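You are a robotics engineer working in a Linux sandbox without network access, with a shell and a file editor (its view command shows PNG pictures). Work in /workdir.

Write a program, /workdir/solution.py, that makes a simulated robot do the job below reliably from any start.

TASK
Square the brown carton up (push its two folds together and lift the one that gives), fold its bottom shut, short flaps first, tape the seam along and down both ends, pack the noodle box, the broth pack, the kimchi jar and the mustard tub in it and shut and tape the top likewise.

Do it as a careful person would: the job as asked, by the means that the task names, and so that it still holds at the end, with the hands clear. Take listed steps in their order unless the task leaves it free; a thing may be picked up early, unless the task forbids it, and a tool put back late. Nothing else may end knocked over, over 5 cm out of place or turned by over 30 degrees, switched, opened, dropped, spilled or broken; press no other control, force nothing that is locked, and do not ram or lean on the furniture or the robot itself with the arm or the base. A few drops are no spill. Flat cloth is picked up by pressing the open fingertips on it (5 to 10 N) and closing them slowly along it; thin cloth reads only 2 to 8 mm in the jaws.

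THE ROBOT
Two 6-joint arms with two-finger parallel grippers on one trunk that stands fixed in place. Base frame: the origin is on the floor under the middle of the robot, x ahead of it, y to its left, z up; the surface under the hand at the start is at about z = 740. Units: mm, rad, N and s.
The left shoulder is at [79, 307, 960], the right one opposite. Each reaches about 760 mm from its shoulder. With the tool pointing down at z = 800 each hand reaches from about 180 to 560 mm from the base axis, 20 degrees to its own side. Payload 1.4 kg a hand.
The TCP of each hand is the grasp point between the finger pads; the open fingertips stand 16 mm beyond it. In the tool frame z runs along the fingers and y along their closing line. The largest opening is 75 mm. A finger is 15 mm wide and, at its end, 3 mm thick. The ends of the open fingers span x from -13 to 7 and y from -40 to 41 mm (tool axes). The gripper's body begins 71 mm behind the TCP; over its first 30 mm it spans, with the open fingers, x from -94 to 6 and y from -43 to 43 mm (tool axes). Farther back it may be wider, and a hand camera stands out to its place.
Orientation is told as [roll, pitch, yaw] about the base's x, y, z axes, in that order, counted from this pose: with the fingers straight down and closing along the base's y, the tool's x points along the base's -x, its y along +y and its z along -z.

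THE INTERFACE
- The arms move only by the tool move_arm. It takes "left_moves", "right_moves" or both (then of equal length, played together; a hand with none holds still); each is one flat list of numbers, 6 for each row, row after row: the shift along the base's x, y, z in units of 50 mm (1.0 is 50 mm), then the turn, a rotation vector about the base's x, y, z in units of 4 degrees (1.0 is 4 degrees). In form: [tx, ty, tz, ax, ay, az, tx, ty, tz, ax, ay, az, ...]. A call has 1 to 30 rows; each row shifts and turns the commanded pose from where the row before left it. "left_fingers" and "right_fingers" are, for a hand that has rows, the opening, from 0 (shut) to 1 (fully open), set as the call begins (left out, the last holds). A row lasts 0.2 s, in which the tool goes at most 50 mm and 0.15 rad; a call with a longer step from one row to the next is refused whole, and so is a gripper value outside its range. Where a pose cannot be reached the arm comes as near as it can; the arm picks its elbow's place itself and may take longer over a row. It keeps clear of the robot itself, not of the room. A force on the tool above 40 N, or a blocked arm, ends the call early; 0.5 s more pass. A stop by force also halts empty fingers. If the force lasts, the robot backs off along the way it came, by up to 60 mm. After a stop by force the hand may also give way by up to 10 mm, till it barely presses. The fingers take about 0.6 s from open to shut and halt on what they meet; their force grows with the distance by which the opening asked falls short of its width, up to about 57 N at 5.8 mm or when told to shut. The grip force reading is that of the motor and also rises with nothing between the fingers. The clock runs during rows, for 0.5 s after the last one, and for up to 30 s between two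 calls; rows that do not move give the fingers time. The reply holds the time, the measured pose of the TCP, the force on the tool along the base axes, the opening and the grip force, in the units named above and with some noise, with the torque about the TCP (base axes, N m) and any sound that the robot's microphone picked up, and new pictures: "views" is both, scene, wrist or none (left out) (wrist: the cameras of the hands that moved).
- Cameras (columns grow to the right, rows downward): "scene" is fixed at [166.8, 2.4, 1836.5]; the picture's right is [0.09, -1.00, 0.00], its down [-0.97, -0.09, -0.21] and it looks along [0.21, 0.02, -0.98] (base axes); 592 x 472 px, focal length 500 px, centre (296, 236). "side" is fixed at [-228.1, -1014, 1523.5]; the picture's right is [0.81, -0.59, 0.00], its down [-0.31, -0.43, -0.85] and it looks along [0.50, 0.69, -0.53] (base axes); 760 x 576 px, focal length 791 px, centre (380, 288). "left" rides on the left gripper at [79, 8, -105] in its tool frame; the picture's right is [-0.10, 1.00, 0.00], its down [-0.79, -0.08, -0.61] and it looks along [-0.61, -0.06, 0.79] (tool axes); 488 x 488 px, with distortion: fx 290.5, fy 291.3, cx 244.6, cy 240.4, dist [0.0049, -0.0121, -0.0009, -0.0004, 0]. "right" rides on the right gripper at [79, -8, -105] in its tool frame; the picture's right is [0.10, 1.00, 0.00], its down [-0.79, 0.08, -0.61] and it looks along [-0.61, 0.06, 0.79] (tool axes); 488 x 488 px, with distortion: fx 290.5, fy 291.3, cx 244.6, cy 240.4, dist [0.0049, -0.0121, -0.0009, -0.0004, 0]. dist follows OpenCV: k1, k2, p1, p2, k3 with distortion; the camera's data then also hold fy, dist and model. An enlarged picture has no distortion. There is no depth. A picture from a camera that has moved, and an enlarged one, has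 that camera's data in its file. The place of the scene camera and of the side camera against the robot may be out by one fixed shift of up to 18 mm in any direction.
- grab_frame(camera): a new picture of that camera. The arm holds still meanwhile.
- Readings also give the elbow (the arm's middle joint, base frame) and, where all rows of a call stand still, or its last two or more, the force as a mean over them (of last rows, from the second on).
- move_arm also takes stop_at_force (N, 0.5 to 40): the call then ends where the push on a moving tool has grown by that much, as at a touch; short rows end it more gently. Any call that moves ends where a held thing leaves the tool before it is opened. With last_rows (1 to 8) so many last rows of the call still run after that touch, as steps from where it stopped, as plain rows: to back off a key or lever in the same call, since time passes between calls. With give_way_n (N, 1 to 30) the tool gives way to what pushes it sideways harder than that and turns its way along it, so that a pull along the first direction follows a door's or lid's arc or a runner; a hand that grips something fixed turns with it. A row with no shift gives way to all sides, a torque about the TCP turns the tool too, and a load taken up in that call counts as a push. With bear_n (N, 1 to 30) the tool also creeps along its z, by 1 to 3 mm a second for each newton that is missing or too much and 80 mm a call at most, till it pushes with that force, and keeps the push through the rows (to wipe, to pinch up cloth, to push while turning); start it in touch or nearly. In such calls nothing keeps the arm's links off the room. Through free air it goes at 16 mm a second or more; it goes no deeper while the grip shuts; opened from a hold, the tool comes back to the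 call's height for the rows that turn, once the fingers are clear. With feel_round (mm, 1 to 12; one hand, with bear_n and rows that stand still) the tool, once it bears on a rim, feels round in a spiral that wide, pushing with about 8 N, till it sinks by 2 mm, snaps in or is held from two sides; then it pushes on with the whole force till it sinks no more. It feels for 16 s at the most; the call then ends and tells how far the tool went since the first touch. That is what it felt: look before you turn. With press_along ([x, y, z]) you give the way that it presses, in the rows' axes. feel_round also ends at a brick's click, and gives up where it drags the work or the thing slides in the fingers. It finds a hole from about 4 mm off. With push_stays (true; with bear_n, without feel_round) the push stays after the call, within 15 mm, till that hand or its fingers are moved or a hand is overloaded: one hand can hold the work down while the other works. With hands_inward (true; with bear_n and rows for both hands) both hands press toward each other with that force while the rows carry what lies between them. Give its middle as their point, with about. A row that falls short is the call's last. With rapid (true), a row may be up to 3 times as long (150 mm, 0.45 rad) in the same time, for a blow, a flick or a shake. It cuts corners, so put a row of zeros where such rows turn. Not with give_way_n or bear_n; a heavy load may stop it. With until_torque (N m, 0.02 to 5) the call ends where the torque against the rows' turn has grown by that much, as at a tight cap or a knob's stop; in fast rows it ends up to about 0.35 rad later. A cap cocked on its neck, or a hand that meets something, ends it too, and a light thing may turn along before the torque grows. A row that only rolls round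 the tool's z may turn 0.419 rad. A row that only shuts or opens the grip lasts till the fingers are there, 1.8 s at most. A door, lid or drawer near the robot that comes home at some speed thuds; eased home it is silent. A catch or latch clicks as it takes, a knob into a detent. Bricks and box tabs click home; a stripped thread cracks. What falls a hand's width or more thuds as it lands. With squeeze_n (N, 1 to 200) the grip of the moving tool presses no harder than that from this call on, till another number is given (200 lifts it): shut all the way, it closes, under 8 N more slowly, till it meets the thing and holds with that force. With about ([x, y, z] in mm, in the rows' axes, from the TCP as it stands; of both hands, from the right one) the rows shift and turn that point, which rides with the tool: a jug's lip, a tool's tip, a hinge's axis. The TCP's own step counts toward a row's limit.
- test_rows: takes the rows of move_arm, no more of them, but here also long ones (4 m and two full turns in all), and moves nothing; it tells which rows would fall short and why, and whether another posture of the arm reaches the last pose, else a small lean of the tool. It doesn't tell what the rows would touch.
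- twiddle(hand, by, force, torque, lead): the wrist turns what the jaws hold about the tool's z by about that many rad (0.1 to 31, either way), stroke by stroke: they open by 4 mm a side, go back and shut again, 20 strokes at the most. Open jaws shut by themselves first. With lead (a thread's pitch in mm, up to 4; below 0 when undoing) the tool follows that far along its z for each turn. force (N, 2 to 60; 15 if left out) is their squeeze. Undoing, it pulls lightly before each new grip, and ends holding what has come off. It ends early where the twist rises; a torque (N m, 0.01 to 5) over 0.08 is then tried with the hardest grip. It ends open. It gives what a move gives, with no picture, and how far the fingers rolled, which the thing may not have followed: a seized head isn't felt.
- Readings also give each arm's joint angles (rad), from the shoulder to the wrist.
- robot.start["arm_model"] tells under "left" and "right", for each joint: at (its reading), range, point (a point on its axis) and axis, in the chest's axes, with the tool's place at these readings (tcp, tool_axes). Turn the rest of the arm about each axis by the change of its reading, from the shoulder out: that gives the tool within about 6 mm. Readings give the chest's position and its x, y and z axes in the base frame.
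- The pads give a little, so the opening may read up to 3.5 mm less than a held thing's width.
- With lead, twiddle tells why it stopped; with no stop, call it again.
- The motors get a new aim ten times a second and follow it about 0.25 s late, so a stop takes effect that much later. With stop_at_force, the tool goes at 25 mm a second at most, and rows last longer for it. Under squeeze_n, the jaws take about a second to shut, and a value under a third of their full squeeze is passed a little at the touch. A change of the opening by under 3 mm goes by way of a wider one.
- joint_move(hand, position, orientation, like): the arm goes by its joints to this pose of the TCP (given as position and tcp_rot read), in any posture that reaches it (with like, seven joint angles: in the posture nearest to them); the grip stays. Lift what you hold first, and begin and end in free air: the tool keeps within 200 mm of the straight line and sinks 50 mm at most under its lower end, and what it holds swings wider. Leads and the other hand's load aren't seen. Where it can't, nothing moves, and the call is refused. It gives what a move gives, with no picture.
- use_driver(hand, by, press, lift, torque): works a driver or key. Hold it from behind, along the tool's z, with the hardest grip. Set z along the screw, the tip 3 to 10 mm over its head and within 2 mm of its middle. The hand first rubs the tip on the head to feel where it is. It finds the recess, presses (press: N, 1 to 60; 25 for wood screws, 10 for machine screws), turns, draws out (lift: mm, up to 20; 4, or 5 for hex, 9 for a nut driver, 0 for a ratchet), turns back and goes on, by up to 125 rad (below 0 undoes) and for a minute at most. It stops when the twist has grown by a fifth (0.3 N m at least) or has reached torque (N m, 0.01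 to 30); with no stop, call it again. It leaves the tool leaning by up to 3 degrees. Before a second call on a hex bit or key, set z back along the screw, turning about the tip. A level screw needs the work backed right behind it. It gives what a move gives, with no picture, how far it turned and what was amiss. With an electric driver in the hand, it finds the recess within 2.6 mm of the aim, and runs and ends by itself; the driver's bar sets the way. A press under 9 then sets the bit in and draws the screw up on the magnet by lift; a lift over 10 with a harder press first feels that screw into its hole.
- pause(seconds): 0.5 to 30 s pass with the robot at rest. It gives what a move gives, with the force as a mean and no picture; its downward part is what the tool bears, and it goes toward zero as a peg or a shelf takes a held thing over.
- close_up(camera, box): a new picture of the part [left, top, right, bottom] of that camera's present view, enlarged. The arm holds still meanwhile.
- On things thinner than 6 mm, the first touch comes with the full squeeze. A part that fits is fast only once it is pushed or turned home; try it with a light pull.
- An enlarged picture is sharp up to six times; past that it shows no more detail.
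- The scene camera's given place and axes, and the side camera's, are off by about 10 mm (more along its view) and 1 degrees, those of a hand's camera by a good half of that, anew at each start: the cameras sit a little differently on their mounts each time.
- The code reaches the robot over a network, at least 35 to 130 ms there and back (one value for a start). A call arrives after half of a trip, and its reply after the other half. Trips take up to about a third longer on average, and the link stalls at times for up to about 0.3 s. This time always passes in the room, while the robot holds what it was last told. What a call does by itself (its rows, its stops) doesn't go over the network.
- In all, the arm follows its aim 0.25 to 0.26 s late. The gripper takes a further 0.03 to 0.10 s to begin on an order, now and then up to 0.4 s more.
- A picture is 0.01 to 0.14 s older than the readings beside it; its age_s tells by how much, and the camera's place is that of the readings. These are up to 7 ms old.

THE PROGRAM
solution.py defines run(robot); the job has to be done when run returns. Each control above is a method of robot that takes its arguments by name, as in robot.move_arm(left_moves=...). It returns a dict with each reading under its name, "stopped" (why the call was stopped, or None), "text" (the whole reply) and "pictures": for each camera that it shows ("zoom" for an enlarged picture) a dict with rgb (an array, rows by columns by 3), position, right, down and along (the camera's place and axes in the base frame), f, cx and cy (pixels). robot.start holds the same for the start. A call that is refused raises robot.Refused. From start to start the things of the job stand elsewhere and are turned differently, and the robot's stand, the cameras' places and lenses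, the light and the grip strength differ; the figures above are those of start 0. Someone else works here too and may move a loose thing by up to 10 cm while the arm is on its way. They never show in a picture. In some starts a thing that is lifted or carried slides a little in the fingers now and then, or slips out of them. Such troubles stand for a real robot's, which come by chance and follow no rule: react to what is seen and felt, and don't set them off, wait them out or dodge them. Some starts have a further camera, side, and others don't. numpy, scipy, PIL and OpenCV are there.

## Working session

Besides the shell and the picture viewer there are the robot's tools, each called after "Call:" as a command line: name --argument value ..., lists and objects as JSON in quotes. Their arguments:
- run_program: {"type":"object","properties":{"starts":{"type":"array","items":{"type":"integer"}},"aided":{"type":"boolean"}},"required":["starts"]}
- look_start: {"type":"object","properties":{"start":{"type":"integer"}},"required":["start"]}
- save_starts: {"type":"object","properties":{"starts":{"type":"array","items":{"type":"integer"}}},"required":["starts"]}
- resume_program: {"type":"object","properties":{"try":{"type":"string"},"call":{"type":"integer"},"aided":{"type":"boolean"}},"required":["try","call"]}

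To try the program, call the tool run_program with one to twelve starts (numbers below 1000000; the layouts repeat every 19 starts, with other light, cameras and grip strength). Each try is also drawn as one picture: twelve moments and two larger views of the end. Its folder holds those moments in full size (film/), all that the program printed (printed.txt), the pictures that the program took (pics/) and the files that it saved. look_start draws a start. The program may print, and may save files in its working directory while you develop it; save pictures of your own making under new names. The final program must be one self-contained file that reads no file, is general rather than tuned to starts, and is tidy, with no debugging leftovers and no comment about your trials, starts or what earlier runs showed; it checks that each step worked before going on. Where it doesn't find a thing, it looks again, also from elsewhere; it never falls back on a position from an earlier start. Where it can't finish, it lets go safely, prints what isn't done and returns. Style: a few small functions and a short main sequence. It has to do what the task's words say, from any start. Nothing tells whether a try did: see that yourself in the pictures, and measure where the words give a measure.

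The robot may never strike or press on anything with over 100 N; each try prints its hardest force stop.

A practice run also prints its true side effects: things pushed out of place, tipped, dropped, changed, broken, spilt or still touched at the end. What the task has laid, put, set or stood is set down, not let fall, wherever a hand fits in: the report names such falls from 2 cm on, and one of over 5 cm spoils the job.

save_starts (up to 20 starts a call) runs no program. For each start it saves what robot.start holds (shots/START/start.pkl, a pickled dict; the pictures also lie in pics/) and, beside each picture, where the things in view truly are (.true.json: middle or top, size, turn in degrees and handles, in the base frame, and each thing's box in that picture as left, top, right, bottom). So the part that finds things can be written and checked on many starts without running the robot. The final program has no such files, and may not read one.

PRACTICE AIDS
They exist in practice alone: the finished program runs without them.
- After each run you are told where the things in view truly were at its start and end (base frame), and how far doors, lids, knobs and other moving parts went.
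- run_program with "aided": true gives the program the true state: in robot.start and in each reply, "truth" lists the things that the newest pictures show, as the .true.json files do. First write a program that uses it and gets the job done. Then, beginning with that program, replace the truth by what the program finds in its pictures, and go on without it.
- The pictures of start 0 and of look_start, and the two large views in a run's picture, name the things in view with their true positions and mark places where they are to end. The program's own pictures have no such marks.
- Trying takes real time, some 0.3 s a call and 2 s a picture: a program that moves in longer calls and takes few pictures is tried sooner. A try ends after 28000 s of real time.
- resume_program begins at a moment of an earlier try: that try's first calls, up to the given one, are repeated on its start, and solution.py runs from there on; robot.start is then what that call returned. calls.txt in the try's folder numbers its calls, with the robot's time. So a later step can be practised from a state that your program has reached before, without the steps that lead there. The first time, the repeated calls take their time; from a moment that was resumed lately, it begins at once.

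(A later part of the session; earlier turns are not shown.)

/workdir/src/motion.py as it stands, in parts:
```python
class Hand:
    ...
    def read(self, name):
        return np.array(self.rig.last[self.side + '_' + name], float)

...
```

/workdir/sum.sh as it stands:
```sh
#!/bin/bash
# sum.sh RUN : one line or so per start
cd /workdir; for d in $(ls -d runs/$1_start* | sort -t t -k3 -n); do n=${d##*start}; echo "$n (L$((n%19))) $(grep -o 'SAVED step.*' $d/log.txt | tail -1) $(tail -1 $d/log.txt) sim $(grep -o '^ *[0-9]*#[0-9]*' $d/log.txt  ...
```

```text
truly, parts that move: brown carton back bottom flap turns from 90 (shut) to 0 (open) degrees: 0 at the start, 0 to 0 on the way, 0 at the end; brown carton back wall turns from 90 (shut) to 0 (open) degrees: 178 at the start, 178 to 178 on the way, 178 at the end; brown carton right bottom flap turns from 90 (shut) to 0 (open) degrees: -0 at the start, -0 to -0 on the way, -0 at the end; brown carton front bottom flap turns from 90 (shut) to 0 (open) degrees: 0 at the start, 0 to 0 on the way, 0 at the end; brown carton left bottom flap turns from 90 (shut) to 0 (open) degrees: 0 at the start, 0 to 0 on the way, 0 at the end; brown carton right wall turns from 90 (shut) to 0 (open) degrees: 2 at the start, 2 to 2 on the way, 2 at the end; brown carton left wall turns from 90 (shut) to 0 (open) degrees: 2 at the start, 2 to 2 on the way, 2 at the end; brown carton back top flap turns from 90 (shut) to 0 (open) degrees: 0 at the start, 0 to 0 on the way, 0 at the end
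Trying again: there is no room for the broth pack
Trying again: there is no room for the kimchi jar
Trying again: there is no room for the kimchi jar
Trying again: there is no room for the kimchi jar
Trying again: there is no room for the kimchi jar
Trying again: there is no room for the kimchi jar
Trying again: there is no room for the kimchi jar
Trying again: there is no room for the kimchi jar
Trying again: there is no room for the kimchi jar

start 22: the program ran to its end; ended at 163 s after 85 calls; force stops 0; side effects: none; picture: runs/067_start22/film.png
truly, at the start (base frame, mm): brown carton middle [322.0, -197.0, 742.0], turned -68.0 degrees; noodle box middle [338.0, -7.0, 757.0], turned 1.0 degrees; brown carton inside top [276.0, -215.0, 818.0], turned -68.0 degrees; broth pack middle [545.0, 107.0, 772.0], turned -138.0 degrees; kimchi jar middle [426.0, 92.0, 770.0], turned 67.0 degrees; mustard tub middle [522.0, 223.0, 760.0], turned -3.0 degrees; tie ring middle [308.0, 435.0, 746.0], turned -45.0 degrees; brown carton left wall middle [309.0, -164.0, 748.0], turned to 2.0 degrees (shut 90.0, open 0.0); brown carton front bottom flap middle [235.0, -232.0, 742.0], turned to 0.0 degrees (shut 90.0, open 0.0); brown carton left bottom flap middle [226.0, -198.0, 748.0], turned to 0.0 degrees (shut 90.0, open 0.0); brown carton back wall middle [379.0, -336.0, 751.0], turned to 178.0 degrees (shut 90.0, open 0.0); splash pan middle [325.0, 260.0, 749.0], turned -78.0 degrees; brown carton back bottom flap middle [292.0, -371.0, 751.0], turned to 0.0 degrees (shut 90.0, open 0.0); brown carton left top flap middle [392.0, -130.0, 748.0], turned to 0.0 degrees (shut 90.0, open 0.0); brown carton front top flap middle [409.0,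 -162.0, 742.0], turned to 0.0 degrees (shut 90.0, open 0.0); cup washer foot middle [485.0, 385.0, 759.0], turned -90.0 degrees
truly, at the end (base frame, mm): brown carton middle [397.0, -169.0, 742.0], turned -90.0 degrees; noodle box middle [320.0, 404.0, 769.0], turned 31.0 degrees; brown carton inside top [347.0, -168.0, 818.0], turned -90.0 degrees; broth pack middle [545.0, 107.0, 772.0], turned -138.0 degrees; kimchi jar middle [426.0, 92.0, 770.0], turned 67.0 degrees; mustard tub middle [522.0, 223.0, 760.0], turned -3.0 degrees; brown carton back wall middle [396.0, -319.0, 751.0], turned to 178.0 degrees (shut 90.0, open 0.0); brown carton left wall middle [397.0, -133.0, 748.0], turned to 2.0 degrees (shut 90.0, open 0.0); brown carton right bottom flap middle [306.0, -353.0, 744.0], turned to -0.0 degrees (shut 90.0, open 0.0); brown carton back bottom flap middle [302.0, -318.0, 751.0], turned to 0.0 degrees (shut 90.0, open 0.0); brown carton right top flap middle [486.0, -354.0, 744.0], turned to -0.0 degrees (shut 90.0, open 0.0); brown carton back top flap middle [490.0, -319.0, 751.0], turned to 0.0 degrees (shut 90.0, open 0.0); brown carton left bottom flap middle [307.0, -133.0, 748.0], turned to 0.0 degrees (shut 90.0, open 0.0); brown carton left top flap middle [487.0, -134.0, 748.0], turned to 0.0 degrees (shut 90.0, open 0.0); red tape gun middle [382.0, -531.0, 769.0], turned 5.0 degrees; brown carton front bottom flap middle [303.0, -168.0, 742.0], turned to 0.0 degrees (shut 90.0, open 0.0)
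truly, parts that move: brown carton left wall turns from 90 (shut) to 0 (open) degrees: 2 at the start, 2 to 2 on the way, 2 at the end; brown carton front bottom flap turns from 90 (shut) to 0 (open) degrees: 0 at the start, 0 to 0 on the way, 0 at the end; brown carton left bottom flap turns from 90 (shut) to 0 (open) degrees: 0 at the start, 0 to 0 on the way, 0 at the end; brown carton back wall turns from 90 (shut) to 0 (open) degrees: 178 at the start, 178 to 178 on the way, 178 at the end; brown carton back bottom flap turns from 90 (shut) to 0 (open) degrees: 0 at the start, 0 to 0 on the way, 0 at the end; brown carton left top flap turns from 90 (shut) to 0 (open) degrees: 0 at the start, 0 to 0 on the way, 0 at the end; brown carton front top flap turns from 90 (shut) to 0 (open) degrees: 0 at the start, 0 to 0.1 on the way, 0.1 at the end; brown carton right bottom flap turns from 90 (shut) to 0 (open) degrees: -0 at the start, -0 to -0 on the way, -0 at the end
Trying again: the right hand did not meet the fold
Trying again: the right hand did not meet the fold

start 23: the program ran to its end; ended at 954 s after 447 calls; force stops 0; side effects: none; picture: runs/067_start23/film.png
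truly, at the start (base frame, mm): brown carton middle [415.0, -172.0, 742.0], turned -103.0 degrees; noodle box middle [443.0, 39.0, 757.0], turned 176.0 degrees; brown carton inside top [366.0, -161.0, 818.0], turned -103.0 degrees; broth pack middle [626.0, 5.0, 772.0], turned 102.0 degrees; kimchi jar middle [528.0, 176.0, 770.0], turned 160.0 degrees; mustard tub middle [299.0, 38.0, 760.0], turned 73.0 degrees; brown carton back bottom flap middle [290.0, -298.0, 751.0], turned to 0.0 degrees (shut 90.0, open 0.0); brown carton front bottom flap middle [323.0, -152.0, 742.0], turned to 0.0 degrees (shut 90.0, open 0.0); brown carton left bottom flap middle [335.0, -118.0, 748.0], turned to 0.0 degrees (shut 90.0, open 0.0); brown carton back wall middle [382.0, -318.0, 751.0], turned to 178.0 degrees (shut 90.0, open 0.0); splash pan middle [375.0, 260.0, 749.0], turned -78.0 degrees; brown carton left wall middle [422.0, -138.0, 748.0], turned to 2.0 degrees (shut 90.0, open 0.0); brown carton right bottom flap middle [286.0, -333.0, 744.0], turned to -0.0 degrees (shut 90.0, open 0.0); brown carton right wall middle [374.0, -353.0, 744.0], turned to 2.0 degrees (shut 90.0, open 0.0); brown carton back top flap middle [473.0, -339.0, 751.0], turned to 0.0 degrees (shut 90.0, open 0.0); brown carton front top flap middle [506.0, -193.0, 742.0], turned to 0.0 degrees (shut 90.0, open 0.0)
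truly, at the end (base frame, mm): brown carton middle [450.0, -111.0, 797.0], turned -41.0 degrees; noodle box middle [411.0, -146.0, 764.0], turned 138.0 degrees; brown carton inside top [400.0, -169.0, 748.0], turned -41.0 degrees; broth pack middle [407.0, -153.0, 813.0], turned -131.0 degrees; kimchi jar middle [371.0, -207.0, 773.0], turned 49.0 degrees; mustard tub middle [368.0, -206.0, 823.0], turned -33.0 degrees; tie ring middle [358.0, 435.0, 746.0], turned -45.0 degrees; red tape gun middle [440.0, -550.0, 769.0], turned 8.0 degrees; brown carton back wall middle [350.0, -228.0, 797.0], turned to 90.6 degrees (shut 90.0, open 0.0); brown carton back top flap middle [376.0, -199.0, 853.0], turned to 90.0 degrees (shut 90.0, open 0.0); splash pan middle [375.0, 260.0, 749.0], turned -78.0 degrees; kimchi pot middle [165.0, -895.0, 763.0], turned -90.0 degrees
truly, parts that move: brown carton back bottom flap turns from 90 (shut) to 0 (open) degrees: 0 at the start, -32.7 to 90.4 on the way, 90 at the end; brown carton front bottom flap turns from 90 (shut) to 0 (open) degrees: 0 at the start, -1.5 to 90.3 on the way, 90 at the end; brown carton left bottom flap turns from 90 (shut) to 0 (open) degrees: 0 at the start, 0 to 142.2 on the way, 89.7 at the end; brown carton back wall turns from 90 (shut) to 0 (open) degrees: 178 at the start, 45 to 178 on the way, 90.6 at the end; brown carton left wall turns from 90 (shut) to 0 (open) degrees: 2 at the start, 2 to 135.1 on the way, 89.4 at the end; brown carton right bottom flap turns from 90 (shut) to 0 (open) degrees: -0 at the start, -0 to 146.6 on the way, 89.7 at the end; brown carton right wall turns from 90 (shut) to 0 (open) degrees: 2 at the start, 2 to 135.1 on the way, 89.4 at the end; brown carton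 back top flap turns from 90 (shut) to 0 (open) degrees: 0 at the start, 0 to 90.3 on the way, 90 at the end
Trying again: the fingers missed the broth pack

start 24: the program ran to its end; ended at 309 s after 135 calls; force stops 0; side effects: carton back bottom is still touched; tape gun is still touched; picture: runs/067_start24/film.png
truly, at the start (base frame, mm): brown carton middle [441.0, -66.0, 742.0], turned -87.0 degrees; noodle box middle [378.0, 216.0, 757.0], turned -6.0 degrees; brown carton inside top [391.0, -69.0, 818.0], turned -87.0 degrees; broth pack middle [317.0, 135.0, 772.0], turned -85.0 degrees; kimchi jar middle [607.0, 116.0, 770.0], turned 74.0 degrees; mustard tub middle [513.0, 119.0, 760.0], turned 41.0 degrees; tie ring middle [358.0, 535.0, 746.0], turned -45.0 degrees; brown carton left bottom flap middle [349.0, -35.0, 748.0], turned to 0.0 degrees (shut 90.0, open 0.0); brown carton front bottom flap middle [347.0, -70.0, 742.0], turned to 0.0 degrees (shut 90.0, open 0.0); splash pan middle [375.0, 360.0, 749.0], turned -78.0 degrees; brown carton back bottom flap middle [354.0, -220.0, 751.0], turned to 0.0 degrees (shut 90.0, open 0.0); brown carton left wall middle [439.0, -31.0, 748.0], turned to 2.0 degrees (shut 90.0, open 0.0); brown carton right bottom flap middle [359.0, -255.0, 744.0], turned to -0.0 degrees (shut 90.0, open 0.0); brown carton back wall middle [448.0, -216.0, 751.0], turned to 178.0 degrees (shut 90.0, open 0.0); brown carton right wall middle [449.0, -251.0, 744.0], turned to 2.0 degrees (shut 90.0, open 0.0); cup washer foot middle [535.0, 485.0, 759.0], turned -90.0 degrees
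truly, at the end (base frame, mm): brown carton middle [265.0, -218.0, 871.0], turned -52.0 degrees; noodle box middle [378.0, 216.0, 757.0], turned -6.0 degrees; brown carton inside top [325.0, -170.0, 921.0], turned -52.0 degrees; broth pack middle [495.0, 289.0, 772.0], turned -95.0 degrees; kimchi jar middle [607.0, 116.0, 770.0], turned 74.0 degrees; mustard tub middle [515.0, 180.0, 760.0], turned 42.0 degrees; brown carton back bottom flap middle [371.0, -140.0, 958.0], turned to 34.9 degrees (shut 90.0, open 0.0); red tape gun middle [315.0, -200.0, 1058.0], turned -34.0 degrees; brown carton back wall middle [388.0, -126.0, 871.0], turned to 92.0 degrees (shut 90.0, open 0.0); brown carton right bottom flap middle [373.0, -229.0, 924.0], turned to 88.2 degrees (shut 90.0, open 0.0); brown carton left bottom flap middle [279.0, -115.0, 928.0], turned to 82.6 degrees (shut 90.0, open 0.0); brown carton front bottom flap middle [268.0, -215.0, 965.0], turned to 6.2 degrees (shut 90.0, open 0.0); brown carton right wall middle [396.0, -260.0, 871.0], turned to 88.0 degrees (shut 90.0, open 0.0); brown carton left wall middle [257.0, -84.0, 871.0], turned to 88.0 degrees (shut 90.0, open 0.0); brown carton back top flap middle [386.0, -128.0, 777.0], turned to 3.9 degrees (shut 90.0, open 0.0); brown carton right top flap middle [395.0, -260.0, 781.0], turned to 0.5 degrees (shut 90.0, open 0.0)
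truly, parts that move: brown carton left bottom flap turns from 90 (shut) to 0 (open) degrees: 0 at the start, 0 to 134.6 on the way, 82.6 at the end; brown carton front bottom flap turns from 90 (shut) to 0 (open) degrees: 0 at the start, -0.9 to 11.6 on the way, 6.2 at the end; brown carton back bottom flap turns from 90 (shut) to 0 (open) degrees: 0 at the start, -35.7 to 83.3 on the way, 34.9 at the end; brown carton left wall turns from 90 (shut) to 0 (open) degrees: 2 at the start, 2 to 135.1 on the way, 88 at the end; brown carton right bottom flap turns from 90 (shut) to 0 (open) degrees: -0 at the start, -0 to 145.4 on the way, 88.2 at the end; brown carton back wall turns from 90 (shut) to 0 (open) degrees: 178 at the start, 45 to 178 on the way, 92 at the end; brown carton right wall turns from 90 (shut) to 0 (open) degrees: 2 at the start, 2 to 135.1 on the way, 88 at the end; brown carton back top flap turns from 90 (shut) to 0 (open) degrees: 0 at the start, 0 to 16 on the way, 3.9 at the end

start 27: the program ran to its end; ended at 128 s after 71 calls; force stops 0; side effects: none; picture: runs/067_start27/film.png
truly, at the start (base frame, mm): brown carton middle [305.0, -16.0, 742.0], turned -78.0 degrees; noodle box middle [541.0, 229.0, 757.0], turned -3.0 degrees; brown carton inside top [256.0, -26.0, 818.0], turned -78.0 degrees; broth pack middle [497.0, 374.0, 772.0], turned 139.0 degrees; kimchi jar middle [381.0, 232.0, 770.0], turned -80.0 degrees; mustard tub middle [250.0, 254.0, 760.0], turned 129.0 degrees; brown carton left wall middle [297.0, 19.0, 748.0], turned to 2.0 degrees (shut 90.0, open 0.0); brown carton left bottom flap middle [209.0, 0.0, 748.0], turned to 0.0 degrees (shut 90.0, open 0.0); brown carton front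 bottom flap middle [213.0, -36.0, 742.0], turned to 0.0 degrees (shut 90.0, open 0.0); brown carton left top flap middle [385.0, 38.0, 748.0], turned to 0.0 degrees (shut 90.0, open 0.0); brown carton front top flap middle [396.0, 4.0, 742.0], turned to 0.0 degrees (shut 90.0, open 0.0); brown carton back wall middle [336.0, -162.0, 751.0], turned to 178.0 degrees (shut 90.0, open 0.0); brown carton back bottom flap middle [245.0, -182.0, 751.0], turned to 0.0 degrees (shut 90.0, open 0.0); splash pan middle [325.0, 410.0, 749.0], turned -78.0 degrees; brown carton right wall middle [344.0, -197.0, 744.0], turned to 2.0 degrees (shut 90.0, open 0.0); brown carton back top flap middle [428.0, -143.0, 751.0], turned to 0.0 degrees (shut 90.0, open 0.0)
truly, at the end (base frame, mm): brown carton middle [400.0, 1.0, 742.0], turned -88.0 degrees; noodle box middle [541.0, 229.0, 757.0], turned -3.0 degrees; brown carton inside top [350.0, -1.0, 818.0], turned -88.0 degrees; broth pack middle [497.0, 374.0, 772.0], turned 139.0 degrees; kimchi jar middle [381.0, 232.0, 770.0], turned -80.0 degrees; mustard tub middle [250.0, 254.0, 760.0], turned 129.0 degrees; brown carton right wall middle [407.0, -184.0, 744.0], turned to 2.0 degrees (shut 90.0, open 0.0); brown carton back wall middle [405.0, -149.0, 751.0], turned to 178.0 degrees (shut 90.0, open 0.0); brown carton right bottom flap middle [317.0, -187.0, 744.0], turned to -0.0 degrees (shut 90.0, open 0.0); brown carton left wall middle [399.0, 36.0, 748.0], turned to 2.0 degrees (shut 90.0, open 0.0); brown carton right top flap middle [496.0, -181.0, 744.0], turned to -0.0 degrees (shut 90.0, open 0.0); brown carton back bottom flap middle [312.0, -152.0, 751.0], turned to 0.0 degrees (shut 90.0, open 0.0); brown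 carton back top flap middle [499.0, -145.0, 751.0], turned to 0.0 degrees (shut 90.0, open 0.0); brown carton left bottom flap middle [309.0, 33.0, 748.0], turned to 0.0 degrees (shut 90.0, open 0.0); brown carton left top flap middle [488.0, 39.0, 748.0], turned to 0.0 degrees (shut 90.0, open 0.0); red tape gun middle [410.0, -370.0, 769.0], turned 8.0 degrees
truly, parts that move: brown carton left wall turns from 90 (shut) to 0 (open) degrees: 2 at the start, 2 to 2 on the way, 2 at the end; brown carton left bottom flap turns from 90 (shut) to 0 (open) degrees: 0 at the start, 0 to 0 on the way, 0 at the end; brown carton front bottom flap turns from 90 (shut) to 0 (open) degrees: 0 at the start, 0 to 0 on the way, 0 at the end; brown carton left top flap turns from 90 (shut) to 0 (open) degrees: 0 at the start, 0 to 0 on the way, 0 at the end; brown carton front top flap turns from 90 (shut) to 0 (open) degrees: 0 at the start, 0 to 0.1 on the way, 0.1 at the end; brown carton back wall turns from 90 (shut) to 0 (open) degrees: 178 at the start, 178 to 178 on the way, 178 at the end; brown carton back bottom flap turns from 90 (shut) to 0 (open) degrees: 0 at the start, 0 to 0 on the way, 0 at the end; brown carton right wall turns from 90 (shut) to 0 (open) degrees: 2 at the start, 2 to 2 on the way, 2 at the end
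Trying again: the right hand did not meet the fold
Trying again: the right hand did not meet the fold

start 28: the program ran to its end; ended at 294 s after 129 calls; force stops 0; side effects: tape gun is still touched; picture: runs/067_start28/film.png
truly, at the start (base frame, mm): brown carton middle [452.0, -174.0, 742.0], turned -90.0 degrees; noodle box middle [439.0, 121.0, 757.0], turned 1.0 degrees; brown carton inside top [402.0, -175.0, 818.0], turned -90.0 degrees; broth pack middle [373.0, 21.0, 772.0], turned -75.0 degrees; kimchi jar middle [485.0, -4.0, 770.0], turned -62.0 degrees; mustard tub middle [613.0, 77.0, 760.0], turned 56.0 degrees; splash pan middle [375.0, 260.0, 749.0], turned -78.0 degrees; brown carton left bottom flap middle [362.0, -140.0, 748.0], turned to 0.0 degrees (shut 90.0, open 0.0); brown carton front bottom flap middle [358.0, -175.0, 742.0], turned to 0.0 degrees (shut 90.0, open 0.0); brown carton back bottom flap middle [359.0, -325.0, 751.0], turned to 0.0 degrees (shut 90.0, open 0.0); brown carton left wall middle [452.0, -139.0, 748.0], turned to 2.0 degrees (shut 90.0, open 0.0); brown carton right bottom flap middle [363.0, -360.0, 744.0], turned to -0.0 degrees (shut 90.0, open 0.0); brown carton back wall middle [453.0, -324.0, 751.0], turned to 178.0 degrees (shut 90.0, open 0.0); brown carton right wall middle [453.0, -360.0, 744.0], turned to 2.0 degrees (shut 90.0, open 0.0); brown carton left top flap middle [542.0, -139.0, 748.0], turned to 0.0 degrees (shut 90.0, open 0.0); brown carton front top flap middle [546.0, -174.0, 742.0], turned to 0.0 degrees (shut 90.0, open 0.0)
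truly, at the end (base frame, mm): brown carton middle [348.0, -224.0, 871.0], turned -41.0 degrees; noodle box middle [439.0, 121.0, 757.0], turned 1.0 degrees; brown carton inside top [398.0, -166.0, 921.0], turned -41.0 degrees; broth pack middle [306.0, 130.0, 772.0], turned -91.0 degrees; kimchi jar middle [501.0, 211.0, 770.0], turned -61.0 degrees; mustard tub middle [613.0, 77.0, 760.0], turned 56.0 degrees; red tape gun middle [309.0, -394.0, 1104.0], turned 136.0 degrees; brown carton front bottom flap middle [366.0, -203.0, 953.0], turned to 48.0 degrees (shut 90.0, open 0.0); brown carton right bottom flap middle [457.0, -216.0, 925.0], turned to 87.4 degrees (shut 90.0, open 0.0); tie ring middle [358.0, 435.0, 746.0], turned -45.0 degrees; brown carton left bottom flap middle [345.0, -121.0, 922.0], turned to 92.0 degrees (shut 90.0, open 0.0); brown carton back bottom flap middle [452.0, -116.0, 965.0], turned to 5.2 degrees (shut 90.0, open 0.0); brown carton right wall middle [485.0, -242.0, 871.0], turned to 87.4 degrees (shut 90.0, open 0.0); brown carton left wall middle [317.0, -94.0, 871.0], turned to 87.4 degrees (shut 90.0, open 0.0); brown carton front top flap middle [348.0, -223.0, 778.0], turned to 0.8 degrees (shut 90.0, open 0.0); brown carton back wall middle [454.0, -113.0, 871.0], turned to 92.6 degrees (shut 90.0, open 0.0)
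truly, parts that move: brown carton left bottom flap turns from 90 (shut) to 0 (open) degrees: 0 at the start, 0 to 152.9 on the way, 92 at the end; brown carton front bottom flap turns from 90 (shut) to 0 (open) degrees: 0 at the start, -1.4 to 86.3 on the way, 48 at the end; brown carton back bottom flap turns from 90 (shut) to 0 (open) degrees: 0 at the start, -32.8 to 5.4 on the way, 5.2 at the end; brown carton left wall turns from 90 (shut) to 0 (open) degrees: 2 at the start, 2 to 135 on the way, 87.4 at the end; brown carton right bottom flap turns from 90 (shut) to 0 (open) degrees: -0 at the start, -0 to 138.2 on the way, 87.4 at the end; brown carton back wall turns from 90 (shut) to 0 (open) degrees: 178 at the start, 45 to 178 on the way, 92.6 at the end; brown carton right wall turns from 90 (shut) to 0 (open) degrees: 2 at the start, 2 to 135 on the way, 87.4 at the end; brown carton left top flap turns from 90 (shut) to 0 (open) degrees: 0 at the start, 0 to 0 on the way, -0 at the end

start 30: the program ran to its end; ended at 208 s after 108 calls; force stops 0; side effects: none; picture: runs/067_start30/film.png
truly, at the start (base frame, mm): brown carton middle [315.0, -206.0, 742.0], turned -92.0 degrees; noodle box middle [350.0, 59.0, 757.0], turned -86.0 degrees; brown carton inside top [265.0, -204.0, 818.0], turned -92.0 degrees; broth pack middle [442.0, -8.0, 772.0], turned 45.0 degrees; kimchi jar middle [220.0, -1.0, 770.0], turned -58.0 degrees; mustard tub middle [429.0, 169.0, 760.0], turned -130.0 degrees; brown carton left wall middle [316.0, -171.0, 748.0], turned to 2.0 degrees (shut 90.0, open 0.0); brown carton back wall middle [309.0, -356.0, 751.0], turned to 178.0 degrees (shut 90.0, open 0.0); brown carton front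 bottom flap middle [221.0, -203.0, 742.0], turned to 0.0 degrees (shut 90.0, open 0.0); brown carton left bottom flap middle [226.0, -168.0, 748.0], turned to 0.0 degrees (shut 90.0, open 0.0); brown carton front top flap middle [409.0, -210.0, 742.0], turned to 0.0 degrees (shut 90.0, open 0.0); brown carton left top flap middle [406.0, -175.0, 748.0], turned to 0.0 degrees (shut 90.0, open 0.0); brown carton back bottom flap middle [215.0, -352.0, 751.0], turned to 0.0 degrees (shut 90.0, open 0.0); brown carton back top flap middle [403.0, -360.0, 751.0], turned to 0.0 degrees (shut 90.0, open 0.0); brown carton right wall middle [308.0, -391.0, 744.0], turned to 2.0 degrees (shut 90.0, open 0.0); splash pan middle [275.0, 260.0, 749.0], turned -78.0 degrees
truly, at the end (base frame, mm): brown carton middle [386.0, -183.0, 742.0], turned -91.0 degrees; noodle box middle [439.0, 243.0, 757.0], turned -11.0 degrees; brown carton inside top [337.0, -182.0, 818.0], turned -91.0 degrees; broth pack middle [473.0, 99.0, 772.0], turned 47.0 degrees; kimchi jar middle [235.0, 113.0, 770.0], turned -59.0 degrees; mustard tub middle [429.0, 169.0, 760.0], turned -130.0 degrees; brown carton right wall middle [384.0, -368.0, 744.0], turned to 2.0 degrees (shut 90.0, open 0.0); brown carton back wall middle [384.0, -333.0, 751.0], turned to 178.0 degrees (shut 90.0, open 0.0); brown carton right bottom flap middle [294.0, -367.0, 744.0], turned to 0.1 degrees (shut 90.0, open 0.0); brown carton left wall middle [387.0, -148.0, 748.0], turned to 2.0 degrees (shut 90.0, open 0.0); brown carton back bottom flap middle [290.0, -332.0, 751.0], turned to 0.0 degrees (shut 90.0, open 0.0); brown carton right top flap middle [474.0, -369.0, 744.0], turned to 0.1 degrees (shut 90.0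, open 0.0); brown carton back top flap middle [478.0, -334.0, 751.0], turned to 0.0 degrees (shut 90.0, open 0.0); brown carton left bottom flap middle [297.0, -147.0, 748.0], turned to 0.0 degrees (shut 90.0, open 0.0); brown carton left top flap middle [477.0, -149.0, 748.0], turned to 0.0 degrees (shut 90.0, open 0.0); red tape gun middle [396.0, -538.0, 769.0], turned 1.0 degrees
truly, parts that move: brown carton left wall turns from 90 (shut) to 0 (open) degrees: 2 at the start, 2 to 2 on the way, 2 at the end; brown carton back wall turns from 90 (shut) to 0 (open) degrees: 178 at the start, 178 to 178 on the way, 178 at the end; brown carton front bottom flap turns from 90 (shut) to 0 (open) degrees: 0 at the start, 0 to 0 on the way, -0 at the end; brown carton left bottom flap turns from 90 (shut) to 0 (open) degrees: 0 at the start, 0 to 0 on the way, 0 at the end; brown carton front top flap turns from 90 (shut) to 0 (open) degrees: 0 at the start, 0 to 0.1 on the way, 0.1 at the end; brown carton left top flap turns from 90 (shut) to 0 (open) degrees: 0 at the start, 0 to 0 on the way, 0 at the end; brown carton back bottom flap turns from 90 (shut) to 0 (open) degrees: 0 at the start, 0 to 0 on the way, 0 at the end; brown carton back top flap turns from 90 (shut) to 0 (open) degrees: 0 at the start, 0 to 0 on the way, 0 at the end
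Trying again: the right hand did not meet the fold
Trying again: the right hand did not meet the fold

start 31: the program ran to its end; ended at 206 s after 94 calls; force stops 0; side effects: none; picture: runs/067_start31/film.png
truly, at the start (base frame, mm): noodle box middle [423.0, 11.0, 757.0], turned -6.0 degrees; brown carton inside top [474.0, -176.0, 818.0], turned -90.0 degrees; broth pack middle [664.0, 64.0, 772.0], turned -131.0 degrees; kimchi jar middle [407.0, 102.0, 770.0], turned -3.0 degrees; mustard tub middle [571.0, 70.0, 760.0], turned -36.0 degrees; tie ring middle [408.0, 435.0, 746.0], turned -45.0 degrees; brown carton front bottom flap middle [429.0, -177.0, 742.0], turned to 0.0 degrees (shut 90.0, open 0.0); brown carton left bottom flap middle [433.0, -141.0, 748.0], turned to 0.0 degrees (shut 90.0, open 0.0); brown carton back bottom flap middle [430.0, -327.0, 751.0], turned to 0.0 degrees (shut 90.0, open 0.0); brown carton right bottom flap middle [434.0, -362.0, 744.0], turned to -0.0 degrees (shut 90.0, open 0.0); brown carton left wall middle [523.0, -141.0, 748.0], turned to 2.0 degrees (shut 90.0, open 0.0); splash pan middle [425.0, 260.0, 749.0], turned -78.0 degrees; brown carton back wall middle [524.0, -326.0, 751.0], turned to 178.0 degrees (shut 90.0, open 0.0); brown carton right wall middle [524.0, -361.0, 744.0], turned to 2.0 degrees (shut 90.0, open 0.0); brown carton left top flap middle [613.0, -140.0, 748.0], turned to 0.0 degrees (shut 90.0, open 0.0); brown carton front top flap middle [617.0, -175.0, 742.0], turned to 0.0 degrees (shut 90.0, open 0.0)
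truly, at the end (base frame, mm): brown carton middle [423.0, 34.0, 877.0], turned -27.0 degrees; noodle box middle [568.0, 184.0, 757.0], turned 83.0 degrees; broth pack middle [664.0, 64.0, 772.0], turned -131.0 degrees; kimchi jar middle [350.0, 158.0, 770.0], turned -3.0 degrees; mustard tub middle [476.0, 148.0, 760.0], turned -35.0 degrees; tie ring middle [408.0, 435.0, 746.0], turned -45.0 degrees; red tape gun middle [509.0, -515.0, 769.0], turned -4.0 degrees
truly, parts that move: brown carton front bottom flap turns from 90 (shut) to 0 (open) degrees: 0 at the start, 0 to 0.3 on the way, 0.3 at the end; brown carton left bottom flap turns from 90 (shut) to 0 (open) degrees: 0 at the start, -14.2 to 0 on the way, -14.2 at the end; brown carton back bottom flap turns from 90 (shut) to 0 (open) degrees: 0 at the start, -28.1 to 18.2 on the way, -1.5 at the end; brown carton right bottom flap turns from 90 (shut) to 0 (open) degrees: -0 at the start, -0 to -0 on the way, 0 at the end; brown carton left wall turns from 90 (shut) to 0 (open) degrees: 2 at the start, 2 to 135.1 on the way, 84 at the end; brown carton back wall turns from 90 (shut) to 0 (open) degrees: 178 at the start, 45 to 178 on the way, 96 at the end; brown carton right wall turns from 90 (shut) to 0 (open) degrees: 2 at the start, 2 to 135.1 on the way, 84 at the end; brown carton left top flap turns from 90 (shut) to 0 (open) degrees: 0 at the start, -7.6 to 0 on the way, -3.4 at the end

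start 36: the program ran to its end; ended at 238 s after 125 calls; force stops 0; side effects: none; picture: runs/067_start36/film.png
truly, at the start (base frame, mm): brown carton middle [261.0, -154.0, 742.0], turned -74.0 degrees; noodle box middle [337.0, 89.0, 757.0], turned 82.0 degrees; brown carton inside top [213.0, -168.0, 818.0], turned -74.0 degrees; broth pack middle [252.0, 158.0, 772.0], turned -115.0 degrees; kimchi jar middle [449.0, 85.0, 770.0], turned -114.0 degrees; mustard tub middle [420.0, 224.0, 760.0], turned 29.0 degrees; tie ring middle [258.0, 485.0, 746.0], turned -45.0 degrees; brown carton back wall middle [302.0, -298.0, 751.0], turned to 178.0 degrees (shut 90.0, open 0.0); brown carton back top flap middle [392.0, -272.0, 751.0], turned to 0.0 degrees (shut 90.0, open 0.0); brown carton front top flap middle [351.0, -128.0, 742.0], turned to 0.0 degrees (shut 90.0, open 0.0); brown carton left wall middle [251.0, -120.0, 748.0], turned to 2.0 degrees (shut 90.0, open 0.0); splash pan middle [275.0, 310.0, 749.0], turned -78.0 degrees; brown carton left top flap middle [337.0, -96.0, 748.0], turned to 0.0 degrees (shut 90.0, open 0.0); brown carton back bottom flap middle [212.0, -324.0, 751.0], turned to 0.0 degrees (shut 90.0, open 0.0); cup washer foot middle [435.0, 435.0, 759.0], turned -90.0 degrees; brown carton front bottom flap middle [171.0, -180.0, 742.0], turned to 0.0 degrees (shut 90.0, open 0.0)
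truly, at the end (base frame, mm): brown carton middle [396.0, -96.0, 742.0], turned -89.0 degrees; noodle box middle [499.0, 255.0, 757.0], turned 95.0 degrees; brown carton inside top [347.0, -97.0, 818.0], turned -89.0 degrees; broth pack middle [252.0, 158.0, 772.0], turned -115.0 degrees; kimchi jar middle [398.0, 146.0, 770.0], turned -114.0 degrees; mustard tub middle [420.0, 224.0, 760.0], turned 29.0 degrees; brown carton back wall middle [400.0, -246.0, 751.0], turned to 178.0 degrees (shut 90.0, open 0.0); brown carton left wall middle [395.0, -61.0, 748.0], turned to 2.0 degrees (shut 90.0, open 0.0); brown carton back bottom flap middle [306.0, -248.0, 751.0], turned to 0.0 degrees (shut 90.0, open 0.0); brown carton back top flap middle [494.0, -243.0, 751.0], turned to 0.0 degrees (shut 90.0, open 0.0); brown carton left bottom flap middle [306.0, -63.0, 748.0], turned to 0.0 degrees (shut 90.0, open 0.0); brown carton left top flap middle [485.0, -58.0, 748.0], turned to 0.4 degrees (shut 90.0, open 0.0); red tape gun middle [366.0, -462.0, 769.0], turned -1.0 degrees; brown carton front bottom flap middle [302.0, -98.0, 742.0], turned to 0.0 degrees (shut 90.0, open 0.0); brown carton front top flap middle [490.0, -93.0, 742.0], turned to 0.0 degrees (shut 90.0, open 0.0); carton leaflet middle [635.0, -113.0, 873.0], turned -89.0 degrees
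truly, parts that move: brown carton back wall turns from 90 (shut) to 0 (open) degrees: 178 at the start, 178 to 178 on the way, 178 at the end; brown carton back top flap turns from 90 (shut) to 0 (open) degrees: 0 at the start, 0 to 0 on the way, 0 at the end; brown carton front top flap turns from 90 (shut) to 0 (open) degrees: 0 at the start, 0 to 0 on the way, 0 at the end; brown carton left wall turns from 90 (shut) to 0 (open) degrees: 2 at the start, 2 to 2 on the way, 2 at the end; brown carton left top flap turns from 90 (shut) to 0 (open) degrees: 0 at the start, 0 to 0.4 on the way, 0.4 at the end; brown carton back bottom flap turns from 90 (shut) to 0 (open) degrees: 0 at the start, 0 to 0 on the way, 0 at the end; brown carton front bottom flap turns from 90 (shut) to 0 (open) degrees: 0 at the start, 0 to 0 on the way, 0 at the end; brown carton left bottom flap turns from 90 (shut) to 0 (open) degrees: 0 at the start, 0 to 0 on the way, 0 at the end
Trying again: there is no room for the kimchi jar
Trying again: neither fold would give
Trying again: the right hand did not meet the fold

start 37: the program ran to its end; ended at 183 s after 95 calls; force stops 0; side effects: none; picture: runs/067_start37/film.png
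truly, at the start (base frame, mm): brown carton middle [286.0, -141.0, 742.0], turned -59.0 degrees; noodle box middle [278.0, 154.0, 757.0], turned 15.0 degrees; brown carton inside top [244.0, -167.0, 818.0], turned -59.0 degrees; broth pack middle [210.0, 42.0, 772.0], turned 109.0 degrees; kimchi jar middle [428.0, 83.0, 770.0], turned 166.0 degrees; mustard tub middle [452.0, 171.0, 760.0], turned -173.0 degrees; brown carton back wall middle [364.0, -269.0, 751.0], turned to 178.0 degrees (shut 90.0, open 0.0); brown carton back top flap middle [444.0, -221.0, 751.0], turned to 0.0 degrees (shut 90.0, open 0.0); brown carton left wall middle [268.0, -111.0, 748.0], turned to 2.0 degrees (shut 90.0, open 0.0); brown carton front top flap middle [366.0, -92.0, 742.0], turned to 0.0 degrees (shut 90.0, open 0.0); brown carton back bottom flap middle [283.0, -318.0, 751.0], turned to 0.0 degrees (shut 90.0, open 0.0); brown carton left top flap middle [345.0, -64.0, 748.0], turned to 0.0 degrees (shut 90.0, open 0.0); brown carton front bottom flap middle [206.0, -189.0, 742.0], turned to 0.0 degrees (shut 90.0, open 0.0); brown carton right bottom flap middle [305.0, -346.0, 744.0], turned to -0.0 degrees (shut 90.0, open 0.0); brown carton left bottom flap middle [191.0, -157.0, 748.0], turned to 0.0 degrees (shut 90.0, open 0.0); carton leaflet middle [620.0, -68.0, 873.0], turned -88.0 degrees
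truly, at the end (base frame, mm): brown carton middle [370.0, -144.0, 742.0], turned -90.0 degrees; noodle box middle [278.0, 154.0, 757.0], turned 15.0 degrees; brown carton inside top [320.0, -144.0, 818.0], turned -90.0 degrees; broth pack middle [410.0, 301.0, 772.0], turned 170.0 degrees; kimchi jar middle [395.0, 224.0, 770.0], turned 166.0 degrees; mustard tub middle [452.0, 171.0, 760.0], turned -173.0 degrees; brown carton back wall middle [370.0, -294.0, 751.0], turned to 178.0 degrees (shut 90.0, open 0.0); brown carton right bottom flap middle [280.0, -329.0, 744.0], turned to -0.0 degrees (shut 90.0, open 0.0); brown carton left wall middle [370.0, -109.0, 748.0], turned to 2.0 degrees (shut 90.0, open 0.0); brown carton back bottom flap middle [276.0, -294.0, 751.0], turned to 0.0 degrees (shut 90.0, open 0.0); brown carton left bottom flap middle [280.0, -109.0, 748.0], turned to 0.0 degrees (shut 90.0, open 0.0); brown carton back top flap middle [464.0, -294.0, 751.0], turned to 0.0 degrees (shut 90.0, open 0.0); brown carton left top flap middle [460.0, -109.0, 748.0], turned to 0.4 degrees (shut 90.0, open 0.0); brown carton front bottom flap middle [276.0, -144.0, 742.0], turned to 0.1 degrees (shut 90.0, open 0.0); red tape gun middle [339.0, -501.0, 769.0], turned 6.0 degrees; brown carton front top flap middle [464.0, -144.0, 742.0], turned to 0.0 degrees (shut 90.0, open 0.0)
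truly, parts that move: brown carton back wall turns from 90 (shut) to 0 (open) degrees: 178 at the start, 178 to 178 on the way, 178 at the end; brown carton back top flap turns from 90 (shut) to 0 (open) degrees: 0 at the start, 0 to 0 on the way, 0 at the end; brown carton left wall turns from 90 (shut) to 0 (open) degrees: 2 at the start, 2 to 2 on the way, 2 at the end; brown carton front top flap turns from 90 (shut) to 0 (open) degrees: 0 at the start, 0 to 0 on the way, 0 at the end; brown carton back bottom flap turns from 90 (shut) to 0 (open) degrees: 0 at the start, 0 to 0 on the way, 0 at the end; brown carton left top flap turns from 90 (shut) to 0 (open) degrees: 0 at the start, 0 to 0.4 on the way, 0.4 at the end; brown carton front bottom flap turns from 90 (shut) to 0 (open) degrees: 0 at the start, 0 to 0.1 on the way, 0.1 at the end; brown carton right bottom flap turns from 90 (shut) to 0 (open) degrees: -0 at the start, -0 to -0 on the way, -0 at the end
Trying again: the right hand did not meet the fold
Trying again: the right hand did not meet the fold
```

```bash
cd /workdir; ./sum.sh 067
```

```text
19 (L0) SAVED step 4 real time 545 sim 368#179
     368#179 tape 187.00 FAILED Failed the tape did not stick to the last end
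20 (L1) SAVED step 1 real time 230 sim 187#88
     187#88 stand_up  FAILED Failed a pose was out of reach
21 (L2) SAVED step 0 real time 280 sim 197#112
      51#27 plan_move broth pack FAILED Failed there is no room for the broth pack
      90#46 plan_move kimchi jar FAILED Failed there is no room for the kimchi jar
22 (L3) SAVED step 0 real time 186 sim 163#84
      97#46 square_up F(293,-561,740|9) FAILED Failed the right hand did not meet the fold
23 (L4) SAVED step 15 real time 1209 sim 954#447
     528#245 pick_up l broth pack (9.00,[ 0  0 37],R) 875 FAILED Failed the fingers missed the broth pack
24 (L5) SAVED step 4 real time 395 sim 309#134
     309#134 bear r [ 293 -233  909] R [1 2 0] [172  35  66] 6 FAILED Failed a pose was out of reach
27 (L8) SAVED step 0 real time 154 sim 128#70
      66#32 square_up F(323,-397,740|11) FAILED Failed the right hand did not meet the fold
28 (L9) SAVED step 4 real time 379 sim 294#128
     294#128 take F(401,-170,927|139) FAILED Failed a pose was out of reach
30 (L11) SAVED step 0 real time 243 sim 208#107
     142#69 square_up F(301,-568,740|4) FAILED Failed the right hand did not meet the fold
31 (L12) SAVED step 1 real time 271 sim 205#93
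     205#93 find_carton F(430,-147,740|90) FAILED Failed the carton is not in the shape it should have
36 (L17) SAVED step 0 real time 284 sim 238#124
      50#26 plan_move kimchi jar FAILED Failed there is no room for the kimchi jar
     170#86 square_up F(282,-483,740|-4) FAILED Failed neither fold would give
     204#105 square_up F(282,-483,740|-4) FAILED Failed the right hand did not meet the fold
37 (L18) SAVED step 0 real time 209 sim 183#94
     115#56 square_up F(265,-543,740|13) FAILED Failed the right hand did not meet the fold
```

```bash
cd /workdir; for s in 22 27 30; do grep -E "find_carton|square_up F" runs/067_start$s/log.txt | head -4 | cut -c1-120 | tail -2; grep -n -A9 -m1 "square_up l" runs/067_start$s/moves.txt | tail -9 | cut -c1-150; done; grep -E "^ *1[0-6][0-9]#" runs/067_start36/moves.txt | tail -42 | cut -c1-100
```

```text
 76#37 find_carton F(400,-236,740|90) -> F(398,-235,740|90) sup0.99 
 97#46 square_up F(293,-561,740|9) FAILED Failed the right hand did not meet the fold
27- 83#39 square_up l tip[399 -35 766] F[ 0 -0  0] w4 | r tip[ 399 -431  765] F[-0 -0  1] w0 
28- 84#40 shift r tip[ 398 -431  763] F[-1  1 -1] w0 stopped in row 3 (right hand): the force on the tool changed by as much as was asked; the 
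29- 85#41 shift r tip[ 399 -432  781] F[ 1 -1 -1] w0 
30- 87#42 shift l tip[398 -34 748] F[0 0 2] w4 stopped in row 9 (left hand): the force on the tool changed by as much as was asked; the c
31- 90#43 grip l tip[397 -35 746] F[-4  7 14] w4 
32- 90#44 settle r tip[ 398 -430  771] F[-0 -0  0] w0 
33- 91#45 settle r tip[ 399 -431  770] F[-1  0  1] w0 
34- 97#46 shift r tip[ 398 -360  770] F[ 1  0 -0] w0 
35- 98#47 grip l tip[398 -45 751] F[-4  4 17] w30 
 46#23 find_carton F(400,-72,740|90) -> F(403,-75,740|92) sup0.99 
 66#32 square_up F(323,-397,740|11) FAILED Failed the right hand did not meet the fold
17- 52#25 square_up l tip[397 125 764] F[-1 -0 -0] w4 | r tip[ 410 -275  765] F[-0  0  0] w0 
18- 53#26 shift r tip[ 409 -273  755] F[ 0  1 -0] w0 stopped in row 6 (right hand): the force on the tool changed by as much as was asked; the 
19- 54#27 shift r tip[ 409 -273  775] F[ 1  0 -1] w0 
20- 56#28 shift l tip[396 124 746] F[1 0 2] w4 stopped in row 8 (left hand): the force on the tool changed by as much as was asked; the c
21- 59#29 grip l tip[396 123 744] F[-4  6 16] w4 
22- 60#30 settle r tip[ 409 -273  763] F[0 0 1] w0 
23- 60#31 settle r tip[ 410 -273  763] F[-1  0  0] w0 
24- 66#32 shift r tip[ 406 -203  762] F[-0  0 -0] w0 
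25- 67#33 grip l tip[397 114 750] F[-2  2 14] w30 
122#60 find_carton F(387,-243,740|90) -> F(381,-243,740|90) sup0.98 rW=2
142#69 square_up F(301,-568,740|4) FAILED Failed the right hand did not meet the fold
45-128#62 square_up l tip[383 -45 763] F[-1  0  0] w4 | r tip[ 381 -444  765] F[ 0 -0  1] w0 
46-130#63 shift r tip[ 380 -443  749] F[ 1 -1 -0] w0 stopped in row 7 (right hand): the force on the tool changed by as much as was asked; the 
47-131#64 shift r tip[ 381 -441  767] F[ 0  0 -0] w0 
48-133#65 shift l tip[382 -46 751] F[-0 -0  2] w4 stopped in row 6 (left hand): the force on the tool changed by as much as was asked; the c
49-136#66 grip l tip[381 -47 749] F[-4  8 16] w4 
50-136#67 settle r tip[ 380 -442  757] F[ 1  1 -0] w0 
51-137#68 settle r tip[ 381 -443  756] F[0 2 0] w0 
52-142#69 shift r tip[ 378 -373  755] F[-0  0 -0] w0 
53-144#70 grip l tip[382 -56 754] F[-4  3 16] w30 
100#51 shift r tip[ 341 -333  752] F[ 1 -1  1] w0 stopped in row 9 (right hand): the force on the to
105#52 drag l tip[493 -32 750] F[ 1 -0  4] w0 | r tip[ 428 -280  752] F[3 1 5] w0 
106#53 drag l tip[489 -32 881] F[ 1  0 -1] w0 | r tip[ 421 -282  882] F[-1  0 -1] w0 
111#54 look l tip[ 178  536 1002] F[-0  1  1] w0 | r tip[ 178 -534 1008] F[ 0 -1  0] w0 
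117#56 square_up l tip[393  36 892] F[-2  1  1] w4 | r tip[ 403 -363  889] F[ 0 -0  1] w0 
118#57 square_up l tip[394  38 766] F[-1  1 -0] w4 | r tip[ 402 -362  766] F[0 1 1] w0 
120#58 shift r tip[ 401 -361  749] F[-0  0  1] w0 stopped in row 7 (right hand): the force on the to
121#59 shift r tip[ 403 -361  769] F[ 1 -0 -1] w0 
124#60 shift l tip[393  38 741] F[0 2 1] w4 stopped in row 10 (left hand): the force on the tool cha
126#61 grip l tip[392  37 740] F[-3  6 14] w4 
127#62 settle r tip[ 401 -361  757] F[-0 -0  1] w0 
128#63 settle r tip[ 401 -361  756] F[ 0 -0 -0] w0 
133#64 shift r tip[ 403 -296  755] F[ 0  1 -0] w0 stopped in row 24 (right hand): the force on the t
136#65 pry r tip[ 382 -231  792] F[ 0 -0  0] w0 
138#66 pry r tip[ 404 -309  797] F[-0  1  0] w0 
139#67 settle r tip[ 404 -310  757] F[0 0 1] w0 
140#68 settle r tip[ 403 -310  755] F[-0  0  0] w0 
142#69 shift r tip[ 401 -300  755] F[ 0 -0  1] w0 stopped in row 6 (right hand): the force on the to
144#70 pry r tip[ 382 -235  792] F[-1  0 -0] w0 
146#71 pry r tip[ 404 -316  795] F[-2  2  0] w0 
148#72 settle r tip[ 404 -315  755] F[ 1 -0  1] w0 
148#73 settle r tip[ 403 -315  754] F[ 3 -2  2] w0 
150#74 shift r tip[ 403 -314  754] F[ 1 -2  4] w0 stopped in row 3 (right hand): the force on the to
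152#75 pry r tip[ 380 -246  790] F[ 1 -1 -2] w0 
154#76 pry r tip[ 402 -327  792] F[-2  0  0] w0 
156#77 settle r tip[ 402 -328  753] F[-1  0  2] w0 
156#78 settle r tip[ 402 -328  753] F[-2  1  4] w0 
158#79 shift r tip[ 402 -327  754] F[-1  0  1] w0 stopped in row 2 (right hand): the force on the to
160#80 pry r tip[ 382 -260  789] F[-1 -0  0] w0 
162#81 pry r tip[ 403 -338  793] F[-0  0  0] w0 
164#82 settle r tip[ 402 -339  754] F[-2  1  1] w0 
164#83 settle r tip[ 402 -340  754] F[0 0 1] w0 
165#84 shift r tip[ 402 -339  753] F[-2  0  2] w0 stopped in row 3 (right hand): the force on the to
168#85 pry r tip[ 380 -271  788] F[ 1 -0 -1] w0 
```

```bash
cd /workdir && for s in 19 20 23 24 28 31; do echo "-- $s"; awk '/square_up l/{c++} c>=2' runs/067_start$s/moves.txt | head -11 | grep -E "shift|grip|pry" | sed 's/stopped.*/STOP/; s/ F\[[^]]*\]//; s/^ *[0-9]*#[0-9]* //; s/ w[0-9]*//' | tr '\n' ';' | cut -c1-330; echo; done; for s in 19 20 22 23 24 27 28 30 31 36 37 21; do grep survey runs/067_start$s/log.txt | python3 -c "
import sys,re,numpy as np
l=sys.stdin.read(); d=[np.array([float(m[0])-float(m[2]),float(m[1])-float(m[3])]) for m in re.findall(r'[a-z]{3}F\((-?\d+),(-?\d+),[^)]*\)\[(-?[\d.]+), (-?[\d.]+)',l)]
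print($s, np.round(np.median(d,0)), len(d), np.round(np.abs(d-np.median(d,0)).max()), end=' | ')"; done
```

```text
-- 19
shift r tip[ 410 -469  741] STOP;shift r tip[ 408 -469  760] ;shift l tip[410 -69 749] STOP;grip l tip[409 -70 747] ;shift r tip[ 411 -446  747] STOP;pry r tip[ 412 -429  756] ;pry r tip[ 408 -414  803] ;

-- 20
shift r tip[ 396 -328  747] STOP;shift r tip[ 396 -328  765] ;shift l tip[391  69 748] STOP;grip l tip[390  69 747] ;shift r tip[ 395 -309  751] STOP;pry r tip[ 393 -291  759] ;pry r tip[ 389 -279  806] ;

-- 23
shift r tip[ 405 -444  746] STOP;shift r tip[ 404 -443  764] ;shift l tip[391 -45 743] STOP;grip l tip[390 -46 741] ;shift r tip[ 405 -426  753] STOP;pry r tip[ 404 -411  759] ;pry r tip[ 399 -396  808] ;

-- 24
shift r tip[ 401 -339  742] STOP;shift r tip[ 401 -339  762] ;shift l tip[407  59 736] STOP;grip l tip[406  59 735] ;shift r tip[ 401 -324  749] STOP;pry r tip[ 401 -308  756] ;pry r tip[ 397 -295  804] ;

-- 28
shift r tip[ 396 -422  743] STOP;shift r tip[ 396 -422  761] ;shift l tip[395 -21 749] STOP;grip l tip[395 -21 747] ;shift r tip[ 398 -387  750] STOP;pry r tip[ 397 -370  757] ;pry r tip[ 395 -357  803] ;

-- 31
shift r tip[ 429 -416  743] STOP;shift r tip[ 429 -416  762] ;shift l tip[454 -18 752] STOP;grip l tip[453 -19 749] ;shift r tip[ 431 -388  749] STOP;pry r tip[ 429 -368  758] ;pry r tip[ 428 -356  804] ;

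19 [ 2. -8.] 4 2.0 | 20 [-2. -6.] 4 2.0 | 22 [  2. -12.] 4 3.0 | 23 [ 1. -4.] 4 3.0 | 24 [ 9. -0.] 4 4.0 | 27 [ 2. -4.] 4 4.0 | 28 [-2. -4.] 4 2.0 | 30 [ -6. -12.] 4 4.0 | 31 [  9. -12.] 4 3.0 | 36 [ 6. -1.] 4 2.0 | 37 [ 2. -7.] 4 5.0 | 21 [-2. -2.] 4 2.0 | 
```

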